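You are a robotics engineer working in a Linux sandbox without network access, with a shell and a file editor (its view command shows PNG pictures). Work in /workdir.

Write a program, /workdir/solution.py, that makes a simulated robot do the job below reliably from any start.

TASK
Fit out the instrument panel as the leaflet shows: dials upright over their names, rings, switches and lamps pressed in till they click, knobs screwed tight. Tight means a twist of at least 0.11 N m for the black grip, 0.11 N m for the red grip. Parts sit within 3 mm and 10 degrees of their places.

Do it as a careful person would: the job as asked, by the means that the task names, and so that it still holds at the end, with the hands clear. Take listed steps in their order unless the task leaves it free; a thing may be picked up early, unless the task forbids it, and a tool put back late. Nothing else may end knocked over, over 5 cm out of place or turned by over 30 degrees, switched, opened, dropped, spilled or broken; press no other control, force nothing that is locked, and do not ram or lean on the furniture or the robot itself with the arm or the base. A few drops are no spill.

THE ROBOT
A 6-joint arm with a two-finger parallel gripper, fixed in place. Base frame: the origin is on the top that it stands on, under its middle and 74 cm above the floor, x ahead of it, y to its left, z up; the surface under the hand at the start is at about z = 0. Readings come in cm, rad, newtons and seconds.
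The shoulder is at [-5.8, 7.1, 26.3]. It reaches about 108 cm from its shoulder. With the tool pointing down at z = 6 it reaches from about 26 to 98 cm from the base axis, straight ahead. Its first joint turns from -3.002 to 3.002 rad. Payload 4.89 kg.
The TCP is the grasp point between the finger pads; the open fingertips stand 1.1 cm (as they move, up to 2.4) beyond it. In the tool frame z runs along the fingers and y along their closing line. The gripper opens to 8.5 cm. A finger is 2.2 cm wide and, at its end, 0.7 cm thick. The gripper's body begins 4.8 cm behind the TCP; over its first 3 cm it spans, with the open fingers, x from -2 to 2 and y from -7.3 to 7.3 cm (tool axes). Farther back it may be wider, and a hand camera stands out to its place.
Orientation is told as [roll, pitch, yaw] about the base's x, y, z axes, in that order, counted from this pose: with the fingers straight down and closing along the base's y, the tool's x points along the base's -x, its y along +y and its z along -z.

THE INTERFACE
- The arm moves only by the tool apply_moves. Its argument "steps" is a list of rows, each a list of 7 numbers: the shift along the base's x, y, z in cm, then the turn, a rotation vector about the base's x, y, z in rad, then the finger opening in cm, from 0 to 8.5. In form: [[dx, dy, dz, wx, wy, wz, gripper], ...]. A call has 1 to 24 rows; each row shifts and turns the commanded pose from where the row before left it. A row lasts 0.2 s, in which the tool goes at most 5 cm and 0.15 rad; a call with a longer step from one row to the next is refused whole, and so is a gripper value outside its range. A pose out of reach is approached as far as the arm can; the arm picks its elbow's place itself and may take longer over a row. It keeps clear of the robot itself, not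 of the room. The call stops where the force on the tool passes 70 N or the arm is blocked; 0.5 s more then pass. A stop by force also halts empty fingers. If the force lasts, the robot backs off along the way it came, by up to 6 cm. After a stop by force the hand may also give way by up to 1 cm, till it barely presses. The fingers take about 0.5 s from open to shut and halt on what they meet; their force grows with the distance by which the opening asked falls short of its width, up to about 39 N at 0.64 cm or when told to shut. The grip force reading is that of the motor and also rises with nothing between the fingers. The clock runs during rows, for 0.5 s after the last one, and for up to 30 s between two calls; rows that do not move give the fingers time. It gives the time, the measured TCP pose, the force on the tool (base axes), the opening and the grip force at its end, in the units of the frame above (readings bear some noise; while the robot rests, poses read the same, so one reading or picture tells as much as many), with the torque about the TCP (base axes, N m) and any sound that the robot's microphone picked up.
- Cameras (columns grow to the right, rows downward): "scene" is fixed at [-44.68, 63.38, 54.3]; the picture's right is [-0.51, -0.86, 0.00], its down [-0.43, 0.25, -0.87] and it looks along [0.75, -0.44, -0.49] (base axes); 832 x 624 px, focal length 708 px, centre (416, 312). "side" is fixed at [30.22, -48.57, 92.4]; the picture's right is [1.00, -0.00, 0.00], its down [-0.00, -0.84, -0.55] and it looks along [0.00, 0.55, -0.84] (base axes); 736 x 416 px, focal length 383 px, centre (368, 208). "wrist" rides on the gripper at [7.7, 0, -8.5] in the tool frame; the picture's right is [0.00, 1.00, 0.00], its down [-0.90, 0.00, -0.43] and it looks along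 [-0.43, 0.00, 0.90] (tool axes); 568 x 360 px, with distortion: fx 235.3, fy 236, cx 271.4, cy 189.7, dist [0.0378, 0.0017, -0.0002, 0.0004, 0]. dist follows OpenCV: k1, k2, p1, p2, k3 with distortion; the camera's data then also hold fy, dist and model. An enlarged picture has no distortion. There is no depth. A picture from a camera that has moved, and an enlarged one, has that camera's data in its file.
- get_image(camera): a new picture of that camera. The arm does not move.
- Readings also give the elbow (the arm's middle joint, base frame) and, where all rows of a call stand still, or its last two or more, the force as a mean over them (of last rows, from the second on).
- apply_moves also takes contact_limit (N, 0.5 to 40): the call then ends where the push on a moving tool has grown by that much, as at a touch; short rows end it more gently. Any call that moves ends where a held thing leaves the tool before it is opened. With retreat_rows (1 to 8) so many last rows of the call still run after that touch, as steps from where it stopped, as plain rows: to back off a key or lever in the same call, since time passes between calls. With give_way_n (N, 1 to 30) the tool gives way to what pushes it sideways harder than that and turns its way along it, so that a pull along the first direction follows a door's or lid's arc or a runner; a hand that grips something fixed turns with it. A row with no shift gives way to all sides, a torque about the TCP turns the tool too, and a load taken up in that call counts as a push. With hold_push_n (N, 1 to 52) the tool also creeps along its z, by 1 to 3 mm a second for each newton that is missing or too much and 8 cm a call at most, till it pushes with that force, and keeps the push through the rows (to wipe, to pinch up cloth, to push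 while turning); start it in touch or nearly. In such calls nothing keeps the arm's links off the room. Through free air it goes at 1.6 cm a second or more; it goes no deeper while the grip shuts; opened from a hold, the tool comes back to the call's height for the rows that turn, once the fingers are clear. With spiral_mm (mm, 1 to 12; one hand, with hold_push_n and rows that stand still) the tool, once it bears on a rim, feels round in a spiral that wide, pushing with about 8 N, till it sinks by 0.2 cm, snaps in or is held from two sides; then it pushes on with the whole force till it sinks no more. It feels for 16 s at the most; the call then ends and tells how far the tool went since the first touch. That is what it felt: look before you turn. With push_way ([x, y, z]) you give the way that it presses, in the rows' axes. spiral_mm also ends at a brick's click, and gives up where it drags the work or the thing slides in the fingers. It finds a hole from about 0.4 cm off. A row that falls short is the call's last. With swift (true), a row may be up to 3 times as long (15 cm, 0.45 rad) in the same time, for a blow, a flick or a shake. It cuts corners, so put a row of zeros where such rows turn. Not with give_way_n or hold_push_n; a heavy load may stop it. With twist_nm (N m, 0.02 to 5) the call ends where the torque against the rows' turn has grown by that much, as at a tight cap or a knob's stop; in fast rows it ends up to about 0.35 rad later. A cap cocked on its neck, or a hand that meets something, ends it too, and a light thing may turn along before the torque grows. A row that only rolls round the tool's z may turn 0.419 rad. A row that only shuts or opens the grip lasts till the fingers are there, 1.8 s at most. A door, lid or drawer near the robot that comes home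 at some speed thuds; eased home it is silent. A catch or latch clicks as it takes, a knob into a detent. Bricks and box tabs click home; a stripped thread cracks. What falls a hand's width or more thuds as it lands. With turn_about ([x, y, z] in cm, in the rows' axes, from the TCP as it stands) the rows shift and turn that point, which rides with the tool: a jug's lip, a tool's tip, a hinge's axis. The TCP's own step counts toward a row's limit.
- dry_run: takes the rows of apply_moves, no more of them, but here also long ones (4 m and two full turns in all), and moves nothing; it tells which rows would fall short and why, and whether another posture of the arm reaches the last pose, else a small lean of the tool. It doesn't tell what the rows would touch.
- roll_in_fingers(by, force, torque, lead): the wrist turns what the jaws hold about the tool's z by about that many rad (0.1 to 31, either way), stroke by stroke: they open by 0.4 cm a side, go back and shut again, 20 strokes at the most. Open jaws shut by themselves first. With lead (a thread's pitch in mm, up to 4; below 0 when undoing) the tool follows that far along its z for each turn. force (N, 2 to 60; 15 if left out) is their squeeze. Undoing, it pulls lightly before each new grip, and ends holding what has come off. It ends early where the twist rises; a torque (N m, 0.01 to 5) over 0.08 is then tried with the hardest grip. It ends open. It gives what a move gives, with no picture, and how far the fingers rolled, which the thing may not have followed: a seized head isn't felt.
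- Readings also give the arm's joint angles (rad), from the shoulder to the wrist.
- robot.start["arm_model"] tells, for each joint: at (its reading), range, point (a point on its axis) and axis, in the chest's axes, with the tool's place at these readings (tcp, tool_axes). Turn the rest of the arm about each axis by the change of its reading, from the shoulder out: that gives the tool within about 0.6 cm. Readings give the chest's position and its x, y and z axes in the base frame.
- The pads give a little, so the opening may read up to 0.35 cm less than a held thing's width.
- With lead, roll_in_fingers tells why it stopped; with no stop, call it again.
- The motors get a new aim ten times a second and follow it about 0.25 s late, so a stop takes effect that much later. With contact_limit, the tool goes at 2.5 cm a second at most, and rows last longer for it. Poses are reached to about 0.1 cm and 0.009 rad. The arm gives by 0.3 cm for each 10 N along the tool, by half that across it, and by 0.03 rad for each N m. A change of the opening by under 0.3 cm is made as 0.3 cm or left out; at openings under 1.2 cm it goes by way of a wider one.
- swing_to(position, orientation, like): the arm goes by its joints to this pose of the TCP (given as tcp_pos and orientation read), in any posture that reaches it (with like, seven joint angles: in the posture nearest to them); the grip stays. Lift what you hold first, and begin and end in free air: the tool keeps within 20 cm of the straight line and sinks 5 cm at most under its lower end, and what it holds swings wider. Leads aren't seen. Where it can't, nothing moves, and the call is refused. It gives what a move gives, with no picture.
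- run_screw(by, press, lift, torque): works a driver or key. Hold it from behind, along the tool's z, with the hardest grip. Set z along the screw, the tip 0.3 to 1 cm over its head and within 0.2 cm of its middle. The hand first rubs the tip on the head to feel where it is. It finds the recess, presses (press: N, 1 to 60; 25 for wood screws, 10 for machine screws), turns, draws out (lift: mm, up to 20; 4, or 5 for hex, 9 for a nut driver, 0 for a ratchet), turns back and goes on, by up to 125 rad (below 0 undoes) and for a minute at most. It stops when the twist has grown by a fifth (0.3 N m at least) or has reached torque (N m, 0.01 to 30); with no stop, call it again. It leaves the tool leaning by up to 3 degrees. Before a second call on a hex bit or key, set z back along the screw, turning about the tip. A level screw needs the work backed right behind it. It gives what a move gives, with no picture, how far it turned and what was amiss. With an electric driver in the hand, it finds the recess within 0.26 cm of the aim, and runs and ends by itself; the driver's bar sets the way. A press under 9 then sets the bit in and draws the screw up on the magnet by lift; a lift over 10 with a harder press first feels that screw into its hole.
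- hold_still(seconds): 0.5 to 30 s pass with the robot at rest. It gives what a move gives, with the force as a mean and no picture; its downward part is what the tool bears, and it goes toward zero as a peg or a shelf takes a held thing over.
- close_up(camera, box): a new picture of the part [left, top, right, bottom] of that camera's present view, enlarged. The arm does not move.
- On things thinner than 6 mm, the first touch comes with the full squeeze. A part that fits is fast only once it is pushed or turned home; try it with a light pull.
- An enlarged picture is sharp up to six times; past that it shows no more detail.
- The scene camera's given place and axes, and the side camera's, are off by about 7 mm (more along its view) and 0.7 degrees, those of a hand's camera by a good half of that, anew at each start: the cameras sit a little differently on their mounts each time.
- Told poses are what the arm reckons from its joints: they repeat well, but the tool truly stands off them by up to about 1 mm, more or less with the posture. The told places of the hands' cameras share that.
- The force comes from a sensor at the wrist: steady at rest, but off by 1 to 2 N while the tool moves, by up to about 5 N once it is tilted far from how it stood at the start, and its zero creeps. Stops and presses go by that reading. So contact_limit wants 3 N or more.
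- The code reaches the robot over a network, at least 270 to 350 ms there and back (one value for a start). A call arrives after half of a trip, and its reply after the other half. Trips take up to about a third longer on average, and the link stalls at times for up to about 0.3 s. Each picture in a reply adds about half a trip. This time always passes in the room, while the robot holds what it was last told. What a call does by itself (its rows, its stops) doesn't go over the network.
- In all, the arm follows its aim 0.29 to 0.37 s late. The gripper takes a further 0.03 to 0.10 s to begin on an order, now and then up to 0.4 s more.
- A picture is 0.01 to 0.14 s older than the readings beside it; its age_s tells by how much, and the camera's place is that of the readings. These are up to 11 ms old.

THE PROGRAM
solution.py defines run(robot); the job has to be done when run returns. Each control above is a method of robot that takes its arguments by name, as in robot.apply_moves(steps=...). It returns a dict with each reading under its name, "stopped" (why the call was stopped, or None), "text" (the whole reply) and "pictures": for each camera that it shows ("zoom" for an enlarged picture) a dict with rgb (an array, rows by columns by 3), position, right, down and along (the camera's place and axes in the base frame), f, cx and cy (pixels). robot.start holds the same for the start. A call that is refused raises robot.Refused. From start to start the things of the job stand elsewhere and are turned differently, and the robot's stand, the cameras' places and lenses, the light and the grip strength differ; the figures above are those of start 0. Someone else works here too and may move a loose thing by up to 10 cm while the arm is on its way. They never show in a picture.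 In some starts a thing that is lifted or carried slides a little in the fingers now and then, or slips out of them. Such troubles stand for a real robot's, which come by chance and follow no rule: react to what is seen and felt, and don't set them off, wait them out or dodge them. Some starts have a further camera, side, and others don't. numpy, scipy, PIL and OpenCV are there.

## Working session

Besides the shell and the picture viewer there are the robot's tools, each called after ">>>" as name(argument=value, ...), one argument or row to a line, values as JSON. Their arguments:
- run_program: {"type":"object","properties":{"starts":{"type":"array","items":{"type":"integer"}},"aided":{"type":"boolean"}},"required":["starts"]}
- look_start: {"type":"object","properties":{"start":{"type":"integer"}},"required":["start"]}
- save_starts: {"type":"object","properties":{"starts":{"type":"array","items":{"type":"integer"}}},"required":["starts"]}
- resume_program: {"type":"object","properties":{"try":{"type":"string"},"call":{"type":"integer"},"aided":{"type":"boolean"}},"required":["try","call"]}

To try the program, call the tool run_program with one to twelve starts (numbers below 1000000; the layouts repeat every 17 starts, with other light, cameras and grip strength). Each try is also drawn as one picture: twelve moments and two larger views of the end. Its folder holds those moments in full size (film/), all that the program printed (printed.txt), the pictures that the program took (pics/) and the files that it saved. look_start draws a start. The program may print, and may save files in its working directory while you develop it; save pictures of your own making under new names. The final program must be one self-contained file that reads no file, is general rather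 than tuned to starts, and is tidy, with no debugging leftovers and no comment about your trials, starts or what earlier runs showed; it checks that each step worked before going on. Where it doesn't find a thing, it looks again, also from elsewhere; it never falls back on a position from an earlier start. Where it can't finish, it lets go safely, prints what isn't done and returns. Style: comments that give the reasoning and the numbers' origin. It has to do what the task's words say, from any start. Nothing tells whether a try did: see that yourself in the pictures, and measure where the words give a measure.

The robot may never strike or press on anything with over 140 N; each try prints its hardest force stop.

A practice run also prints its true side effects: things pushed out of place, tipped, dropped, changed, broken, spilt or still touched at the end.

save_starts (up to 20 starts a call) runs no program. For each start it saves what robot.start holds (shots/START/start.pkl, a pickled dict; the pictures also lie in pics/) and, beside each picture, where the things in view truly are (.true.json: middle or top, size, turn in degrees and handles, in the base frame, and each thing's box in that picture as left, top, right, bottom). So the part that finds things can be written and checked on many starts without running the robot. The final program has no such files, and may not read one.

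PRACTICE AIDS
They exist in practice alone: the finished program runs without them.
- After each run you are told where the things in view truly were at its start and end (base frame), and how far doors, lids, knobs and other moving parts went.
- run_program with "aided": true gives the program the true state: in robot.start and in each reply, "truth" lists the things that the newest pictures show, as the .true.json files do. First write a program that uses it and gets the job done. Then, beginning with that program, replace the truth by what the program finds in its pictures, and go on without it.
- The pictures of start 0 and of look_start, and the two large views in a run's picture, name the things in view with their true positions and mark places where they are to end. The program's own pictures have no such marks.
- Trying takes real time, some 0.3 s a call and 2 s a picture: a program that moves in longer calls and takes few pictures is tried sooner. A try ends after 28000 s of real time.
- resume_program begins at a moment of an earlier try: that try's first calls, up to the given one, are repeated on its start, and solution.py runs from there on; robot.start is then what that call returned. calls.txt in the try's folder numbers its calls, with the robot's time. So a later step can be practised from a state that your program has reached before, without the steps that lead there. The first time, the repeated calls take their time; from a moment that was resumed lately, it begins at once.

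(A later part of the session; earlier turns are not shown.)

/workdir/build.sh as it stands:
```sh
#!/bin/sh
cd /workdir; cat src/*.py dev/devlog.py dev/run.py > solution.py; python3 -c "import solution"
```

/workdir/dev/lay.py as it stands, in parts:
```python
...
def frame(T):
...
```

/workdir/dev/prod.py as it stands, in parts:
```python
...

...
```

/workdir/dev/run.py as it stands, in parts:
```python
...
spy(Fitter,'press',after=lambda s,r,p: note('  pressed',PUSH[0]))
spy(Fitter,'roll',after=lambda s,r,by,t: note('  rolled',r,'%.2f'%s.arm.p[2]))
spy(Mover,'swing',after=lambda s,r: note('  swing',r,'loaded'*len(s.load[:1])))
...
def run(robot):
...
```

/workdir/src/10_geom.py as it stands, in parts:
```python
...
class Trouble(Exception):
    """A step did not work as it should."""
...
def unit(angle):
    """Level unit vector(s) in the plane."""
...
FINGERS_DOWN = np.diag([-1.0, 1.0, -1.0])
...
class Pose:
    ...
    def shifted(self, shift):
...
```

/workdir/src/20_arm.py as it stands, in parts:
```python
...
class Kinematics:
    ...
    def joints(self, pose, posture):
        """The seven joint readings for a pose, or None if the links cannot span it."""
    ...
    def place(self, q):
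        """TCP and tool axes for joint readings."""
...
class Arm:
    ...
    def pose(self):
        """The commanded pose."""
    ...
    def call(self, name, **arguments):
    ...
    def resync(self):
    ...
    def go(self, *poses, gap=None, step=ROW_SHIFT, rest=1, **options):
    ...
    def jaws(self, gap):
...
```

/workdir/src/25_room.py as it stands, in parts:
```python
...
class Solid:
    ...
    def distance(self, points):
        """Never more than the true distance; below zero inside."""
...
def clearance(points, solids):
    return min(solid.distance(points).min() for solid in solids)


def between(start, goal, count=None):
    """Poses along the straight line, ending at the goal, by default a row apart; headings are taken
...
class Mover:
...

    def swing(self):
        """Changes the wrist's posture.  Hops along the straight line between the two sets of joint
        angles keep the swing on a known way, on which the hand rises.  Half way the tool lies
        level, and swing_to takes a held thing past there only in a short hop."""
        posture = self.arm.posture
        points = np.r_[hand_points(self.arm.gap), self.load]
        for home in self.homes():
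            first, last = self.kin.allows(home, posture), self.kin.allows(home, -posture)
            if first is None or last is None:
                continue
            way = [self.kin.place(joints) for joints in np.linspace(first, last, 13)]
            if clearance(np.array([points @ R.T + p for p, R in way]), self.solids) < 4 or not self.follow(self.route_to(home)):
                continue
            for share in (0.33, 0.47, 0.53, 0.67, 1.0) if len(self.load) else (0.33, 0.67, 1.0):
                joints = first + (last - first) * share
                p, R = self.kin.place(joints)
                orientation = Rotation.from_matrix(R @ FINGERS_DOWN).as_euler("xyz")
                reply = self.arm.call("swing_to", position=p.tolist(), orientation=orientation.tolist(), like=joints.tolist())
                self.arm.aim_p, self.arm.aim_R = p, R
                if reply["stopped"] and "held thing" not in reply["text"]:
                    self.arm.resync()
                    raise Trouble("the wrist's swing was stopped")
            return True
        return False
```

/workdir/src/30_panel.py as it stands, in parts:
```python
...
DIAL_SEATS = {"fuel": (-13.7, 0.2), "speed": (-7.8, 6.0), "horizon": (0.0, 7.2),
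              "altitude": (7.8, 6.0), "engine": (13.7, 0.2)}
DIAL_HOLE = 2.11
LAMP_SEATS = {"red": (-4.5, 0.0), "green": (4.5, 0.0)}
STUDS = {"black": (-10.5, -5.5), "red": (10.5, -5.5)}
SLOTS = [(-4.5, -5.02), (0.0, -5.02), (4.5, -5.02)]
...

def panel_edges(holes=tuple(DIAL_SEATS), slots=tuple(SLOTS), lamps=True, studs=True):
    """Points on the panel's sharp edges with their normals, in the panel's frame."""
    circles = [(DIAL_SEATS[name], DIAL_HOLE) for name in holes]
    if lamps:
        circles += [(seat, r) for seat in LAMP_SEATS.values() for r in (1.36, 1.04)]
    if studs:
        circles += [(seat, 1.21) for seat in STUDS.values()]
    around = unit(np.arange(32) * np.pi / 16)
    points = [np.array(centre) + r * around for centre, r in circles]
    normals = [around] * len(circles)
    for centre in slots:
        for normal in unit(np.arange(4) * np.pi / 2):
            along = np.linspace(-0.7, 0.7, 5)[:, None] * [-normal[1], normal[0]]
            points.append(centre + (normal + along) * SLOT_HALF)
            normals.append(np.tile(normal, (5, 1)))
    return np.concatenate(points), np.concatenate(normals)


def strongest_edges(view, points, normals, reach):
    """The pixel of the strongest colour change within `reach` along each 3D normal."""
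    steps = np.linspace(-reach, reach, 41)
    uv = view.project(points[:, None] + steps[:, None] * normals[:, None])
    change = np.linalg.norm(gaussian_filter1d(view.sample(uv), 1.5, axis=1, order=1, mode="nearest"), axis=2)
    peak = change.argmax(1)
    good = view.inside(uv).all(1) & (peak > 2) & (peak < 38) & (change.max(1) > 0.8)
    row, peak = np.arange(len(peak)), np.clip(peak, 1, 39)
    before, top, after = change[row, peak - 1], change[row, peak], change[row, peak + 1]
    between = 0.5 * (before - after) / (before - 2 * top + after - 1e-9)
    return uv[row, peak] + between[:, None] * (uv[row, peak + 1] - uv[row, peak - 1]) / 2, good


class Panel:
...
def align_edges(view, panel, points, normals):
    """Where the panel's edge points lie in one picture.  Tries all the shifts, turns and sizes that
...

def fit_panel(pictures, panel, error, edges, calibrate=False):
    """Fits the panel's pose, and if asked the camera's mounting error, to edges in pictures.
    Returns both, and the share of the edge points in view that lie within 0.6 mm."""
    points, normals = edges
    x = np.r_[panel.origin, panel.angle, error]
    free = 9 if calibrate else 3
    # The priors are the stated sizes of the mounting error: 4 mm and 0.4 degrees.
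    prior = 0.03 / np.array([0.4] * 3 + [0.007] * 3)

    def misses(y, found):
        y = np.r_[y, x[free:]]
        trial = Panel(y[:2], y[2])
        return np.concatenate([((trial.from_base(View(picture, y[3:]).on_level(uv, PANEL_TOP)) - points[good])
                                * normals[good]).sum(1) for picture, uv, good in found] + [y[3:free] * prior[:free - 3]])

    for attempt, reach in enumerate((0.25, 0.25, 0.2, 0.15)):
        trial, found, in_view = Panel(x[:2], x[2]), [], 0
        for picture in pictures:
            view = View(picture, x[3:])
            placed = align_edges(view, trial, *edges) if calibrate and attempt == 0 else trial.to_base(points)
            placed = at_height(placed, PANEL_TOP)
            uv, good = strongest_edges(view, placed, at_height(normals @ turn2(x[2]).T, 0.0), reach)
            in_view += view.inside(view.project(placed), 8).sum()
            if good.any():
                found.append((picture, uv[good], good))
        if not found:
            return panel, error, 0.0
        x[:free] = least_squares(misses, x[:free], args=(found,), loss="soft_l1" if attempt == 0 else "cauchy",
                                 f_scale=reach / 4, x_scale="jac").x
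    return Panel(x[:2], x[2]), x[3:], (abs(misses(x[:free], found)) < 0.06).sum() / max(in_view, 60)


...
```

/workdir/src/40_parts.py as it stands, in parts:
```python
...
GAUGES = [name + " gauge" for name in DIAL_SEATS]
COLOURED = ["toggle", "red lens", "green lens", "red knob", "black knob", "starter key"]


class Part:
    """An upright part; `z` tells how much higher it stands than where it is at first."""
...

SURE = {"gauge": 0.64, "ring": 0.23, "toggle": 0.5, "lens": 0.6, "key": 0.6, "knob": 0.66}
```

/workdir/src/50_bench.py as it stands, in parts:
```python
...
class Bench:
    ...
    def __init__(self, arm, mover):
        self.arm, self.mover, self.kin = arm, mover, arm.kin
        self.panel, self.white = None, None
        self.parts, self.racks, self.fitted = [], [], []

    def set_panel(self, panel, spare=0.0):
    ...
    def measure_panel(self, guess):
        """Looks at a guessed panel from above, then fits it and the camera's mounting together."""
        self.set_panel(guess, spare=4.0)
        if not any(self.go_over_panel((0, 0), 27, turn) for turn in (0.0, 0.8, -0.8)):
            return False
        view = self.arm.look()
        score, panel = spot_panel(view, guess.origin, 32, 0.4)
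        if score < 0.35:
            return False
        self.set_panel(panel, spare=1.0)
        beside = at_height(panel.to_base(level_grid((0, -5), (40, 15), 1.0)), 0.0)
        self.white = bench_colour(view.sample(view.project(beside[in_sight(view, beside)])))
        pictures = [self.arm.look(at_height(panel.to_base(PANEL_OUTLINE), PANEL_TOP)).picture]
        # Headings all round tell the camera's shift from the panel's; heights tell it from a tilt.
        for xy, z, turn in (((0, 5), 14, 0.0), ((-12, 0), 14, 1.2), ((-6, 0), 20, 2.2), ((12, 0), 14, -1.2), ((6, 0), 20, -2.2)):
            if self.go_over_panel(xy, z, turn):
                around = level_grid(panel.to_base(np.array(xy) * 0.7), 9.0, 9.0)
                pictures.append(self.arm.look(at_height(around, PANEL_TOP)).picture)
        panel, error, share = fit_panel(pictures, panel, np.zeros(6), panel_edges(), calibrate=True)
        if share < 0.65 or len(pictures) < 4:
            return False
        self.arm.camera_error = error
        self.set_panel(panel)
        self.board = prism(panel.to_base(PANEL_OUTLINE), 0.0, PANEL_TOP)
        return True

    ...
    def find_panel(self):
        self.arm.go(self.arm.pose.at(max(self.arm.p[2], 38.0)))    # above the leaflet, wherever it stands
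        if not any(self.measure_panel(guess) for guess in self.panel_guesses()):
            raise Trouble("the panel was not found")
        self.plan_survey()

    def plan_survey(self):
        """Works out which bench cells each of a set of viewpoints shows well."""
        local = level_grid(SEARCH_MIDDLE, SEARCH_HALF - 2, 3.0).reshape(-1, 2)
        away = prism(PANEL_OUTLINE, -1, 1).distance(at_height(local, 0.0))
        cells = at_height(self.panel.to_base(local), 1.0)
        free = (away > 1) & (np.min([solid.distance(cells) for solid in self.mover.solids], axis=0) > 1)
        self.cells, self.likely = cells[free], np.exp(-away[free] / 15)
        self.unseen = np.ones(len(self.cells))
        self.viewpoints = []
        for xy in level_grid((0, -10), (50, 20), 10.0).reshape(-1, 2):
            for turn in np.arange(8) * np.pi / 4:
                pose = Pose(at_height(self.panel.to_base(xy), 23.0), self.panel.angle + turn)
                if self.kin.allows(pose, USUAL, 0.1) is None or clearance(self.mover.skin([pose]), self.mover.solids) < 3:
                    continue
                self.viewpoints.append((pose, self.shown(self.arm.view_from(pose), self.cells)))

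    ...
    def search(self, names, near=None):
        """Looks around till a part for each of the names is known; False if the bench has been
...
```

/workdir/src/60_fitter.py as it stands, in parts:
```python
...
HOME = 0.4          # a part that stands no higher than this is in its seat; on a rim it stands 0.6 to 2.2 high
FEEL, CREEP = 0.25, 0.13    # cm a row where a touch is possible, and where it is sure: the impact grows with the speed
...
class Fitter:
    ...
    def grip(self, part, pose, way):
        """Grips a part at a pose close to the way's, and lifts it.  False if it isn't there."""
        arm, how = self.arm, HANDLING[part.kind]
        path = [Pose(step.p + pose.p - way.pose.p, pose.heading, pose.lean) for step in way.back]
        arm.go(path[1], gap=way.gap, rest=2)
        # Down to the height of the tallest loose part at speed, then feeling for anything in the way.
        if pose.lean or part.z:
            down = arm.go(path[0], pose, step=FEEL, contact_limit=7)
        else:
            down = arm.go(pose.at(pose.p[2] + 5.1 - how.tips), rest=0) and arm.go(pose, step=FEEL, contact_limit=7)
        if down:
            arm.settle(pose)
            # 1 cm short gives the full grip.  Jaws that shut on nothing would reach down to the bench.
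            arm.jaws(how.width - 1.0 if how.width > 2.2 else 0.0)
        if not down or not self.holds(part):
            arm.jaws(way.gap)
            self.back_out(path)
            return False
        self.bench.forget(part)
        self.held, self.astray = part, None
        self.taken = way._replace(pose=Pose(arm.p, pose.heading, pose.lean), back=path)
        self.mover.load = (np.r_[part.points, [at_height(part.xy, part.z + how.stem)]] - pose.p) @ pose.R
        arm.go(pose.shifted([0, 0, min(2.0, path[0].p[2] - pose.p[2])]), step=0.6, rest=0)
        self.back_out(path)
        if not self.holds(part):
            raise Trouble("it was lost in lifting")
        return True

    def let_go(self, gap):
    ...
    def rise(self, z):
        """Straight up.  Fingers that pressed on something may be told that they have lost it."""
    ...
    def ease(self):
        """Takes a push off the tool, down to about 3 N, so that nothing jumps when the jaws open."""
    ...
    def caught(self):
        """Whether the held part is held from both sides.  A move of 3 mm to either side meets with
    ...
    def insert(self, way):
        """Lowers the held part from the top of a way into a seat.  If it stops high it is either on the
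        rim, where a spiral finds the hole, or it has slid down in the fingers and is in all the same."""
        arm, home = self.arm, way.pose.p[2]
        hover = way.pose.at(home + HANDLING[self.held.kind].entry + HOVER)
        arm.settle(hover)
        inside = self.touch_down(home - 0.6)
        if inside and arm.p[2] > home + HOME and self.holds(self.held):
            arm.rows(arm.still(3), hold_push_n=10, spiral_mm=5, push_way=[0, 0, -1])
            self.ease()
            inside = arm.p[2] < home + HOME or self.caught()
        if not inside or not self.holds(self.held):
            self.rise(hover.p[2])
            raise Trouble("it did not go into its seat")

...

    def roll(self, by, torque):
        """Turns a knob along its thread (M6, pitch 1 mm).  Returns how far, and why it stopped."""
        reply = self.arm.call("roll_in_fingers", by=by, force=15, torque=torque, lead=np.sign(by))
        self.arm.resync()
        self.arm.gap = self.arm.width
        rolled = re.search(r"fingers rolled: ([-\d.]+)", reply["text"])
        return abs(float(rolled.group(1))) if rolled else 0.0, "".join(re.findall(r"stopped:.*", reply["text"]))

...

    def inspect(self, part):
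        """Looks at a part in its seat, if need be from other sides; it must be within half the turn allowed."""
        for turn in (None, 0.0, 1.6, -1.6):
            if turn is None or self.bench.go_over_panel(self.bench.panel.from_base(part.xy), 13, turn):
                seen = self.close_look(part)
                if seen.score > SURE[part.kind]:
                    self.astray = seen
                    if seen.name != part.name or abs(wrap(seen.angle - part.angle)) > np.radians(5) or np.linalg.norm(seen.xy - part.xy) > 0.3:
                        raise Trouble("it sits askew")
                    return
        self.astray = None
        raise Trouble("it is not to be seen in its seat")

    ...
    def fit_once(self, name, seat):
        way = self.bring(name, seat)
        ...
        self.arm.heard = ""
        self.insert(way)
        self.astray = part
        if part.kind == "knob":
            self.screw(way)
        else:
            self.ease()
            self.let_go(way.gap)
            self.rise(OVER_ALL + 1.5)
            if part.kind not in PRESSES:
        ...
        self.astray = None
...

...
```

```bash
cd /workdir; cp -r src bak/src_018; python3 - <<'E'
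import re
def sub(f,a,b):
    s=open(f).read(); assert s.count(a)==1,(f,a,s.count(a)); open(f,'w').write(s.replace(a,b))
f='src/25_room.py'
sub(f,"    return min(solid.distance(points).min() for solid in solids)","    return min((solid.distance(points).min() for solid in solids), default=np.inf)")
sub(f,'''    def swing(self):''','''    def hop(self, joints):
        """Swings to these joint angles; False if that is refused.  As the hand tips over, the weight
        of what it holds shifts, which the robot may take for a loss."""
        p, R = self.kin.place(joints)
        orientation = Rotation.from_matrix(R @ FINGERS_DOWN).as_euler("xyz")
        try:
            reply = self.arm.call("swing_to", position=p.tolist(), orientation=orientation.tolist(), like=joints.tolist())
        except Trouble:
            return False
        self.arm.aim_p, self.arm.aim_R = p, R
        if reply["stopped"] and "held thing" not in reply["text"]:
            self.arm.resync()
            raise Trouble("the wrist's swing was stopped")
        return True

    def swing(self):''')
s=open(f).read()
i=s.index("            for share in (0.33, 0.47"); 
s=s[:i]+'''            shares = (0.0, 0.33, 0.47, 0.53, 0.67, 1.0) if len(self.load) else (0.0, 0.33, 0.67, 1.0)
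            hops = [first + (last - first) * share for share in shares]
            refused = next((count for count in range(1, len(hops)) if not self.hop(hops[count])), None)
            if refused is None:
                return True
            if not all(self.hop(joints) for joints in hops[:refused - 1][::-1]):
                raise Trouble("the wrist cannot swing back")
        return False
'''
open(f,'w').write(s)

f='src/30_panel.py'
s=open(f).read()
i=s.index("def panel_edges("); j=s.index("    around = unit(np.arange(32)")
s=s[:i]+'''def panel_edges():
    """Points on the empty panel's sharp edges with their normals, in the panel's frame."""
    circles = [(seat, DIAL_HOLE) for seat in DIAL_SEATS.values()]
    circles += [(seat, r) for seat in LAMP_SEATS.values() for r in (1.36, 1.04)]
    circles += [(seat, 1.21) for seat in STUDS.values()]
'''+s[j:]
s=s.replace("    for centre in slots:","    for centre in SLOTS:")
s=s.replace('''def fit_panel(pictures, panel, error, edges, calibrate=False):
    """Fits the panel's pose, and if asked the camera's mounting error, to edges in pictures.
    Returns both, and the share of the edge points in view that lie within 0.6 mm."""
    points, normals = edges
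    x = np.r_[panel.origin, panel.angle, error]
    free = 9 if calibrate else 3
''','''def fit_panel(pictures, panel):
    """Fits the panel's pose and the camera's mounting error to edges in pictures.  Returns both,
    and the share of the edge points in view that lie within 0.6 mm."""
    points, normals = panel_edges()
    x = np.r_[panel.origin, panel.angle, np.zeros(6)]
''')
s=s.replace("        y = np.r_[y, x[free:]]\n","")
s=s.replace("+ [y[3:free] * prior[:free - 3]])","+ [y[3:] * prior])")
s=s.replace("align_edges(view, trial, *edges) if calibrate and attempt == 0","align_edges(view, trial, points, normals) if attempt == 0")
s=s.replace("            return panel, error, 0.0\n","            return panel, np.zeros(6), 0.0\n")
s=s.replace('''        x[:free] = least_squares(misses, x[:free], args=(found,), loss="soft_l1" if attempt == 0 else "cauchy",
                                 f_scale=reach / 4, x_scale="jac").x''','''        x = least_squares(misses, x, args=(found,), loss="soft_l1" if attempt == 0 else "cauchy",
                          f_scale=reach / 4, x_scale="jac").x''')
s=s.replace("misses(x[:free], found)","misses(x, found)")
s=s.replace("    between = 0.5 * (before","    offset = 0.5 * (before").replace("uv[row, peak] + between[:, None]","uv[row, peak] + offset[:, None]")
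open(f,'w').write(s)

f='src/40_parts.py'
sub(f,'''

SURE = {"gauge": 0.64, "ring": 0.23, "toggle": 0.5, "lens": 0.6, "key": 0.6, "knob": 0.66}
''','')
sub(f,'''"black knob", "starter key"]
''','''"black knob", "starter key"]
# The score over which a fit counts: about half way between those of the parts and of their look-alikes.
SURE = {"gauge": 0.64, "ring": 0.23, "toggle": 0.5, "lens": 0.6, "key": 0.6, "knob": 0.66}
''')

f='src/50_bench.py'
sub(f,"fit_panel(pictures, panel, np.zeros(6), panel_edges(), calibrate=True)","fit_panel(pictures, panel)")
sub(f,'''            raise Trouble("the panel was not found")''','''            self.panel = None
            raise Trouble("the panel was not found")''')
sub(f,'''        self.panel, self.white = None, None
        self.parts, self.racks, self.fitted = [], [], []
''','''        self.panel = self.board = self.white = None     # its pose, its body, and the bench's colour
        self.parts, self.racks, self.fitted = [], [], []
        self.cells = self.likely = self.unseen = None   # places on the bench, and their weights in a search
        self.viewpoints = []
''')
sub(f,'''        self.unseen = np.ones(len(self.cells))
        self.viewpoints = []
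''','''        self.unseen = np.ones(len(self.cells))
''')

f='src/60_fitter.py'
sub(f,'''            # 1 cm short gives the full grip.  Jaws that shut on nothing would reach down to the bench.
            arm.jaws(how.width - 1.0 if how.width > 2.2 else 0.0)
''','''            if how.width > 3:       # wide jaws that shut on nothing would reach down to the bench
                arm.jaws(how.width - 1.0)
            if arm.width > how.width - 0.3:
                arm.jaws(0.0)
''')
sub(f,"            inside = arm.p[2] < home + HOME or self.caught()","            inside = abs(arm.p[2] - home) < HOME or self.caught()")
s=open(f).read()
i=s.index("    def roll(self"); j=s.index("    def inspect(")
s=s[:i]+'''    def roll(self, by, torque=0.22):
        """Turns a knob along its thread (M6, pitch 1 mm), up to twice the twist that the task asks
        for.  Returns how far, and why it stopped."""
        reply = self.arm.call("roll_in_fingers", by=by, force=15, torque=torque, lead=1.0 if by > 0 else -1.0)
        self.arm.resync()
        self.arm.gap = 0.0 if "still held" in reply["text"] else self.arm.width
        rolled = re.search(r"fingers rolled: ([-\\d.]+)", reply["text"])
        return abs(float(rolled.group(1))) if rolled else 0.0, "".join(re.findall(r"stopped:.*", reply["text"]))

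    def screw(self, way):
        """Turns a knob down its stud.  The stud has six turns of thread; a knob that is tight before
        four is cross-threaded, and is taken off again."""
        arm, rolled, why = self.arm, 0.0, ""
        slid = arm.p[2] - way.pose.p[2]
        if abs(slid) > HOME:    # after one turn the jaws are open, and can take the knob at its proper depth
            rolled, why = self.roll(2 * np.pi)
            arm.go(arm.pose.shifted([0, 0, -slid]), step=CREEP, contact_limit=5)
        while not why and rolled < 60:
            more, why = self.roll(24)
            rolled += max(more, 1.0)
        tight = "rose to the torque" in why and rolled > 25
        if tight or "still held" not in self.roll(-31, 0.3)[1]:
            self.let_go(way.gap)
        self.rise(way.back[-1].p[2] + 1.0)
        if not tight:
            raise Trouble("it did not get tight")

'''+s[j:]
s=s.replace('''        self.astray = part
        if part.kind == "knob":
            self.screw(way)
        else:
            self.ease()
''','''        if part.kind == "knob":
            self.screw(way)
        else:
            self.astray = part
            self.ease()
''')
open(f,'w').write(s)
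sub('dev/run.py',"after=lambda s,r,by,t: note","after=lambda s,r,by,t=0: note")
E
grep -rn "still held" runs/018*/trace.txt | head -3; grep -n "held thing" runs/01[67]*/trace.txt -B1 | grep swing | head -3 | cut -c1-250; ./build.sh; grep -n "fit_panel\|panel_edges" dev/*.py | cut -c1-100 | head
```

```text
runs/018_start3009/trace.txt:67:    >> stopped: it has come off its thread and is still held
runs/018_start3009/trace.txt:68:==   rolled (10.123, 'stopped: it has come off its thread and is still held') 9.55
runs/018_start3009/trace.txt:69:== ['fingers rolled: -10.123', 'strokes: 4', 'stopped: it has come off its thread and is still held'] 2.55 0.5500000000000007
dev/exp1.py:13:    P,arm.camera_error,q=fit_panel(pics,P,np.zeros(6),panel_edges(),(0.6,0.4,0.25,0.1
dev/exp2.py:12:    P,arm.camera_error,q=fit_panel(pics,P,np.zeros(6),panel_edges(),(0.6,0.4,0.25,0.1
dev/t12.py:8:    Q,e,sh=fit_panel([l['pic'] for l in M[1:n]],P,np.zeros(6),panel_edges(),True)
dev/t9.py:8:    pts,nrm=panel_edges(); found=[]
```

```bash
cd /workdir; grep -h -A1 "^#[0-9]* swing" runs/*/trace.txt | grep ">>" | sed 's/[0-9.]\+/N/g' | cut -c1-220 | sort | uniq -c; grep -l "held thing" $(grep -l "swing" runs/*/trace.txt) | head -3; cat dev/fake.py | head -60
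```

```text
      4     >> hardest press of base, trunk or arm so far: N N
runs/013_start13/trace.txt
runs/013_start14/trace.txt
runs/014_start1004/trace.txt
# kinematic stand-in to exercise the planners offline
from prod import *
from lay import truth, frame
class Fake:
    class Refused(Exception): pass
    def __init__(s,n):
        s.start=pickle.load(open(f'/workdir/shots/{n}/start.pkl','rb')); s.K=Kinematics(s.start)
        s.p=np.array(s.start['tcp_pos'],float); s.R=tool_axes(s.start['orientation']); s.post=1; s.gap=8.5; s.t=0; s.width=0; s.swings=0
    def reply(s):
        pose=Pose(s.p,np.arctan2(-s.R[0,1],s.R[1,1]),np.arctan2(s.R[2,0],-s.R[2,2])); q=s.K.joints(pose,s.post)
        return {'tcp_pos':s.p.tolist(),'orientation':Rotation.from_matrix(s.R@FINGERS_DOWN).as_euler('xyz').tolist(),'contact_force':[0,0,0],'finger_gap':max(s.gap,s.width),'joint angles':list(q if q is not None else [0,0,0,1,0,s.post,0]),'stopped':None,'text':'heard: snap','time_s':round(s.t,1)}
    def apply_moves(s,steps,**k):
        assert len(steps)<=24
        if k.get('contact_limit')==5 and abs(steps[-1][2])<.14 and len(steps)<24:
            s.p=s.p+np.array(steps)[:,:3].sum(0)+[0,0,.6]; s.t+=1+.2*len(steps); return s.reply()|{'stopped':'touch'}
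        for r in steps:
            assert np.linalg.norm(r[:3])<=5 and np.linalg.norm(r[3:6])<=.15,r
            s.p=s.p+r[:3]; s.R=Rotation.from_rotvec(r[3:6]).as_matrix()@s.R; s.gap=r[6]; s.t+=.2
        s.t+=1; return s.reply()
    def dry_run(s,steps): return {'text':'every row is in reach'}
    def swing_to(s,position,orientation,like):
        s.p=np.array(position); s.R=tool_axes(orientation); s.post=1 if like[5]>0 else -1; s.t+=3; s.swings+=1/3; return s.reply()
    def roll_in_fingers(s,**k):
        r=s.reply(); r['text']='fingers rolled: 30\nstopped: rose to the torque'; s.width=0; s.gap=3.8; return s.reply()|{'text':r['text']}
def trial(n,shuffle=None):
    R=Fake(n); F=Fitter(R); B=F.bench; T=truth(n); o,X,Y,a=frame(T); P=Panel(o-10*Y,a)
    F.arm.go(F.arm.pose.at(38)); B.set_panel(P); B.board=prism(P.to_base(PANEL_OUTLINE),0,PANEL_TOP); B.plan_survey()
    B.parts=[Part(t['name'],t['centre'][:2],np.radians(t['yaw']),1) for t in T]+[Part('red knob',P.to_base((-41.5,8)),0,1),Part('black knob',P.to_base((40.6,9)),0,1)]
    B.racks=[block(P.to_base((x,10)),a,(6.8,1.55),0,2) for x in (-32,32)]
    if n==9: B.parts=[p for p in B.parts if p.name!='speed gauge']+[Part('speed gauge',(0.89,15.73),-1.5,1)]
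    if shuffle: shuffle(B)
    B.look=lambda:None
    def cl(part): R.width=HANDLING[part.kind].width; return Part(part.name,part.xy,part.angle,1,part.z)
    F.close_look=cl; lg=F.let_go
    def let_go(g): R.width=0; lg(g)
    F.let_go=let_go; F.touch_down=lambda z: F.arm.go(F.arm.pose.at(z+.55)) or True; F.inspect=lambda p:None; out=[]
    g=F.grip
    def grip(part,pose,way): out.append('%s%s%s(%.1f)'%(part.kind[0],'F' if way.posture<0 else '','~%.2f'%pose.lean if pose.lean else '',way.cost)); return g(part,pose,way)
    F.grip=grip; sw=F.mover.swing; sd=F.put_away
    def swing():
        out.append('SW' if F.held else 'sw'); return sw()
    F.mover.swing=swing
    def set_down(): out.append('DOWN'); sd()
    F.put_away=set_down
    for name,s in steps():
        try: F.fit(name,P.to_base(s))
        except Trouble as e: out.append('!!%s: %s'%(name,e)); F.let_go(8); F.arm.go(F.arm.pose.at(13))
    return 'swings %d t %d '%(round(R.swings),R.t)+' '.join(out)
if __name__=='__main__':
    import time,builtins
    pr=builtins.print; builtins.print=lambda *a,**k:None
    for n in (map(int,sys.argv[1].split(',')) if len(sys.argv)>1 else range(17)):
        t=time.time(); r=trial(n); pr(n,'%.0fs'%(time.time()-t),r)
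```

```bash
cd /workdir; grep -c "hardest press of base" runs/*/trace.txt | grep -v ":0"; python3 - <<'E'
f='src/25_room.py'
s=open(f).read()
a='''        """Swings to these joint angles; False if that is refused.  As the hand tips over, the weight
        of what it holds shifts, which the robot may take for a loss."""'''
b='''        """Swings to these joint angles; False if that is refused.  The loss of a held thing is no
        reason to stay half way round."""'''
assert a in s
open(f,'w').write(s.replace(a,b))
E
./build.sh; cd dev; timeout 500 python3 fake.py 0,9,14 | cut -c1-260
```

```text
runs/014_start1016/trace.txt:56
0 10s swings 5 t 617 g(0.2) sw gF(0.5) sw g(0.6) g(0.1) g(0.1) r(0.1) r(0.1) r(0.1) r(0.1) sw rF(0.5) sw t~0.20(4.1) t~0.20(3.8) t~0.20(3.0) l(0.1) l(0.1) k(4.6) DOWN sw kF(0.5) kF(0.1) kF(0.3)
9 10s swings 3 t 588 g(0.2) g~0.50(4.1) sw gF(0.6) gF(0.1) gF(0.1) rF(0.1) rF(0.1) rF(0.1) rF(0.1) rF(0.1) sw t~0.20(4.1) t~0.20(3.8) t~0.20(3.0) l(0.1) l(0.1) k(4.6) DOWN sw kF(0.5) kF(0.1) kF(0.3)
14 11s swings 2 t 524 g(0.1) g(0.1) g(0.1) g(0.1) g(0.1) r(0.1) r(0.2) r~0.35(3.3) r~0.50(4.1) sw rF~-0.50(4.6) sw t(1.6) t(1.3) t(0.3) l(0.1) l(0.1) k(0.1) k(0.1) k(0.2)
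```

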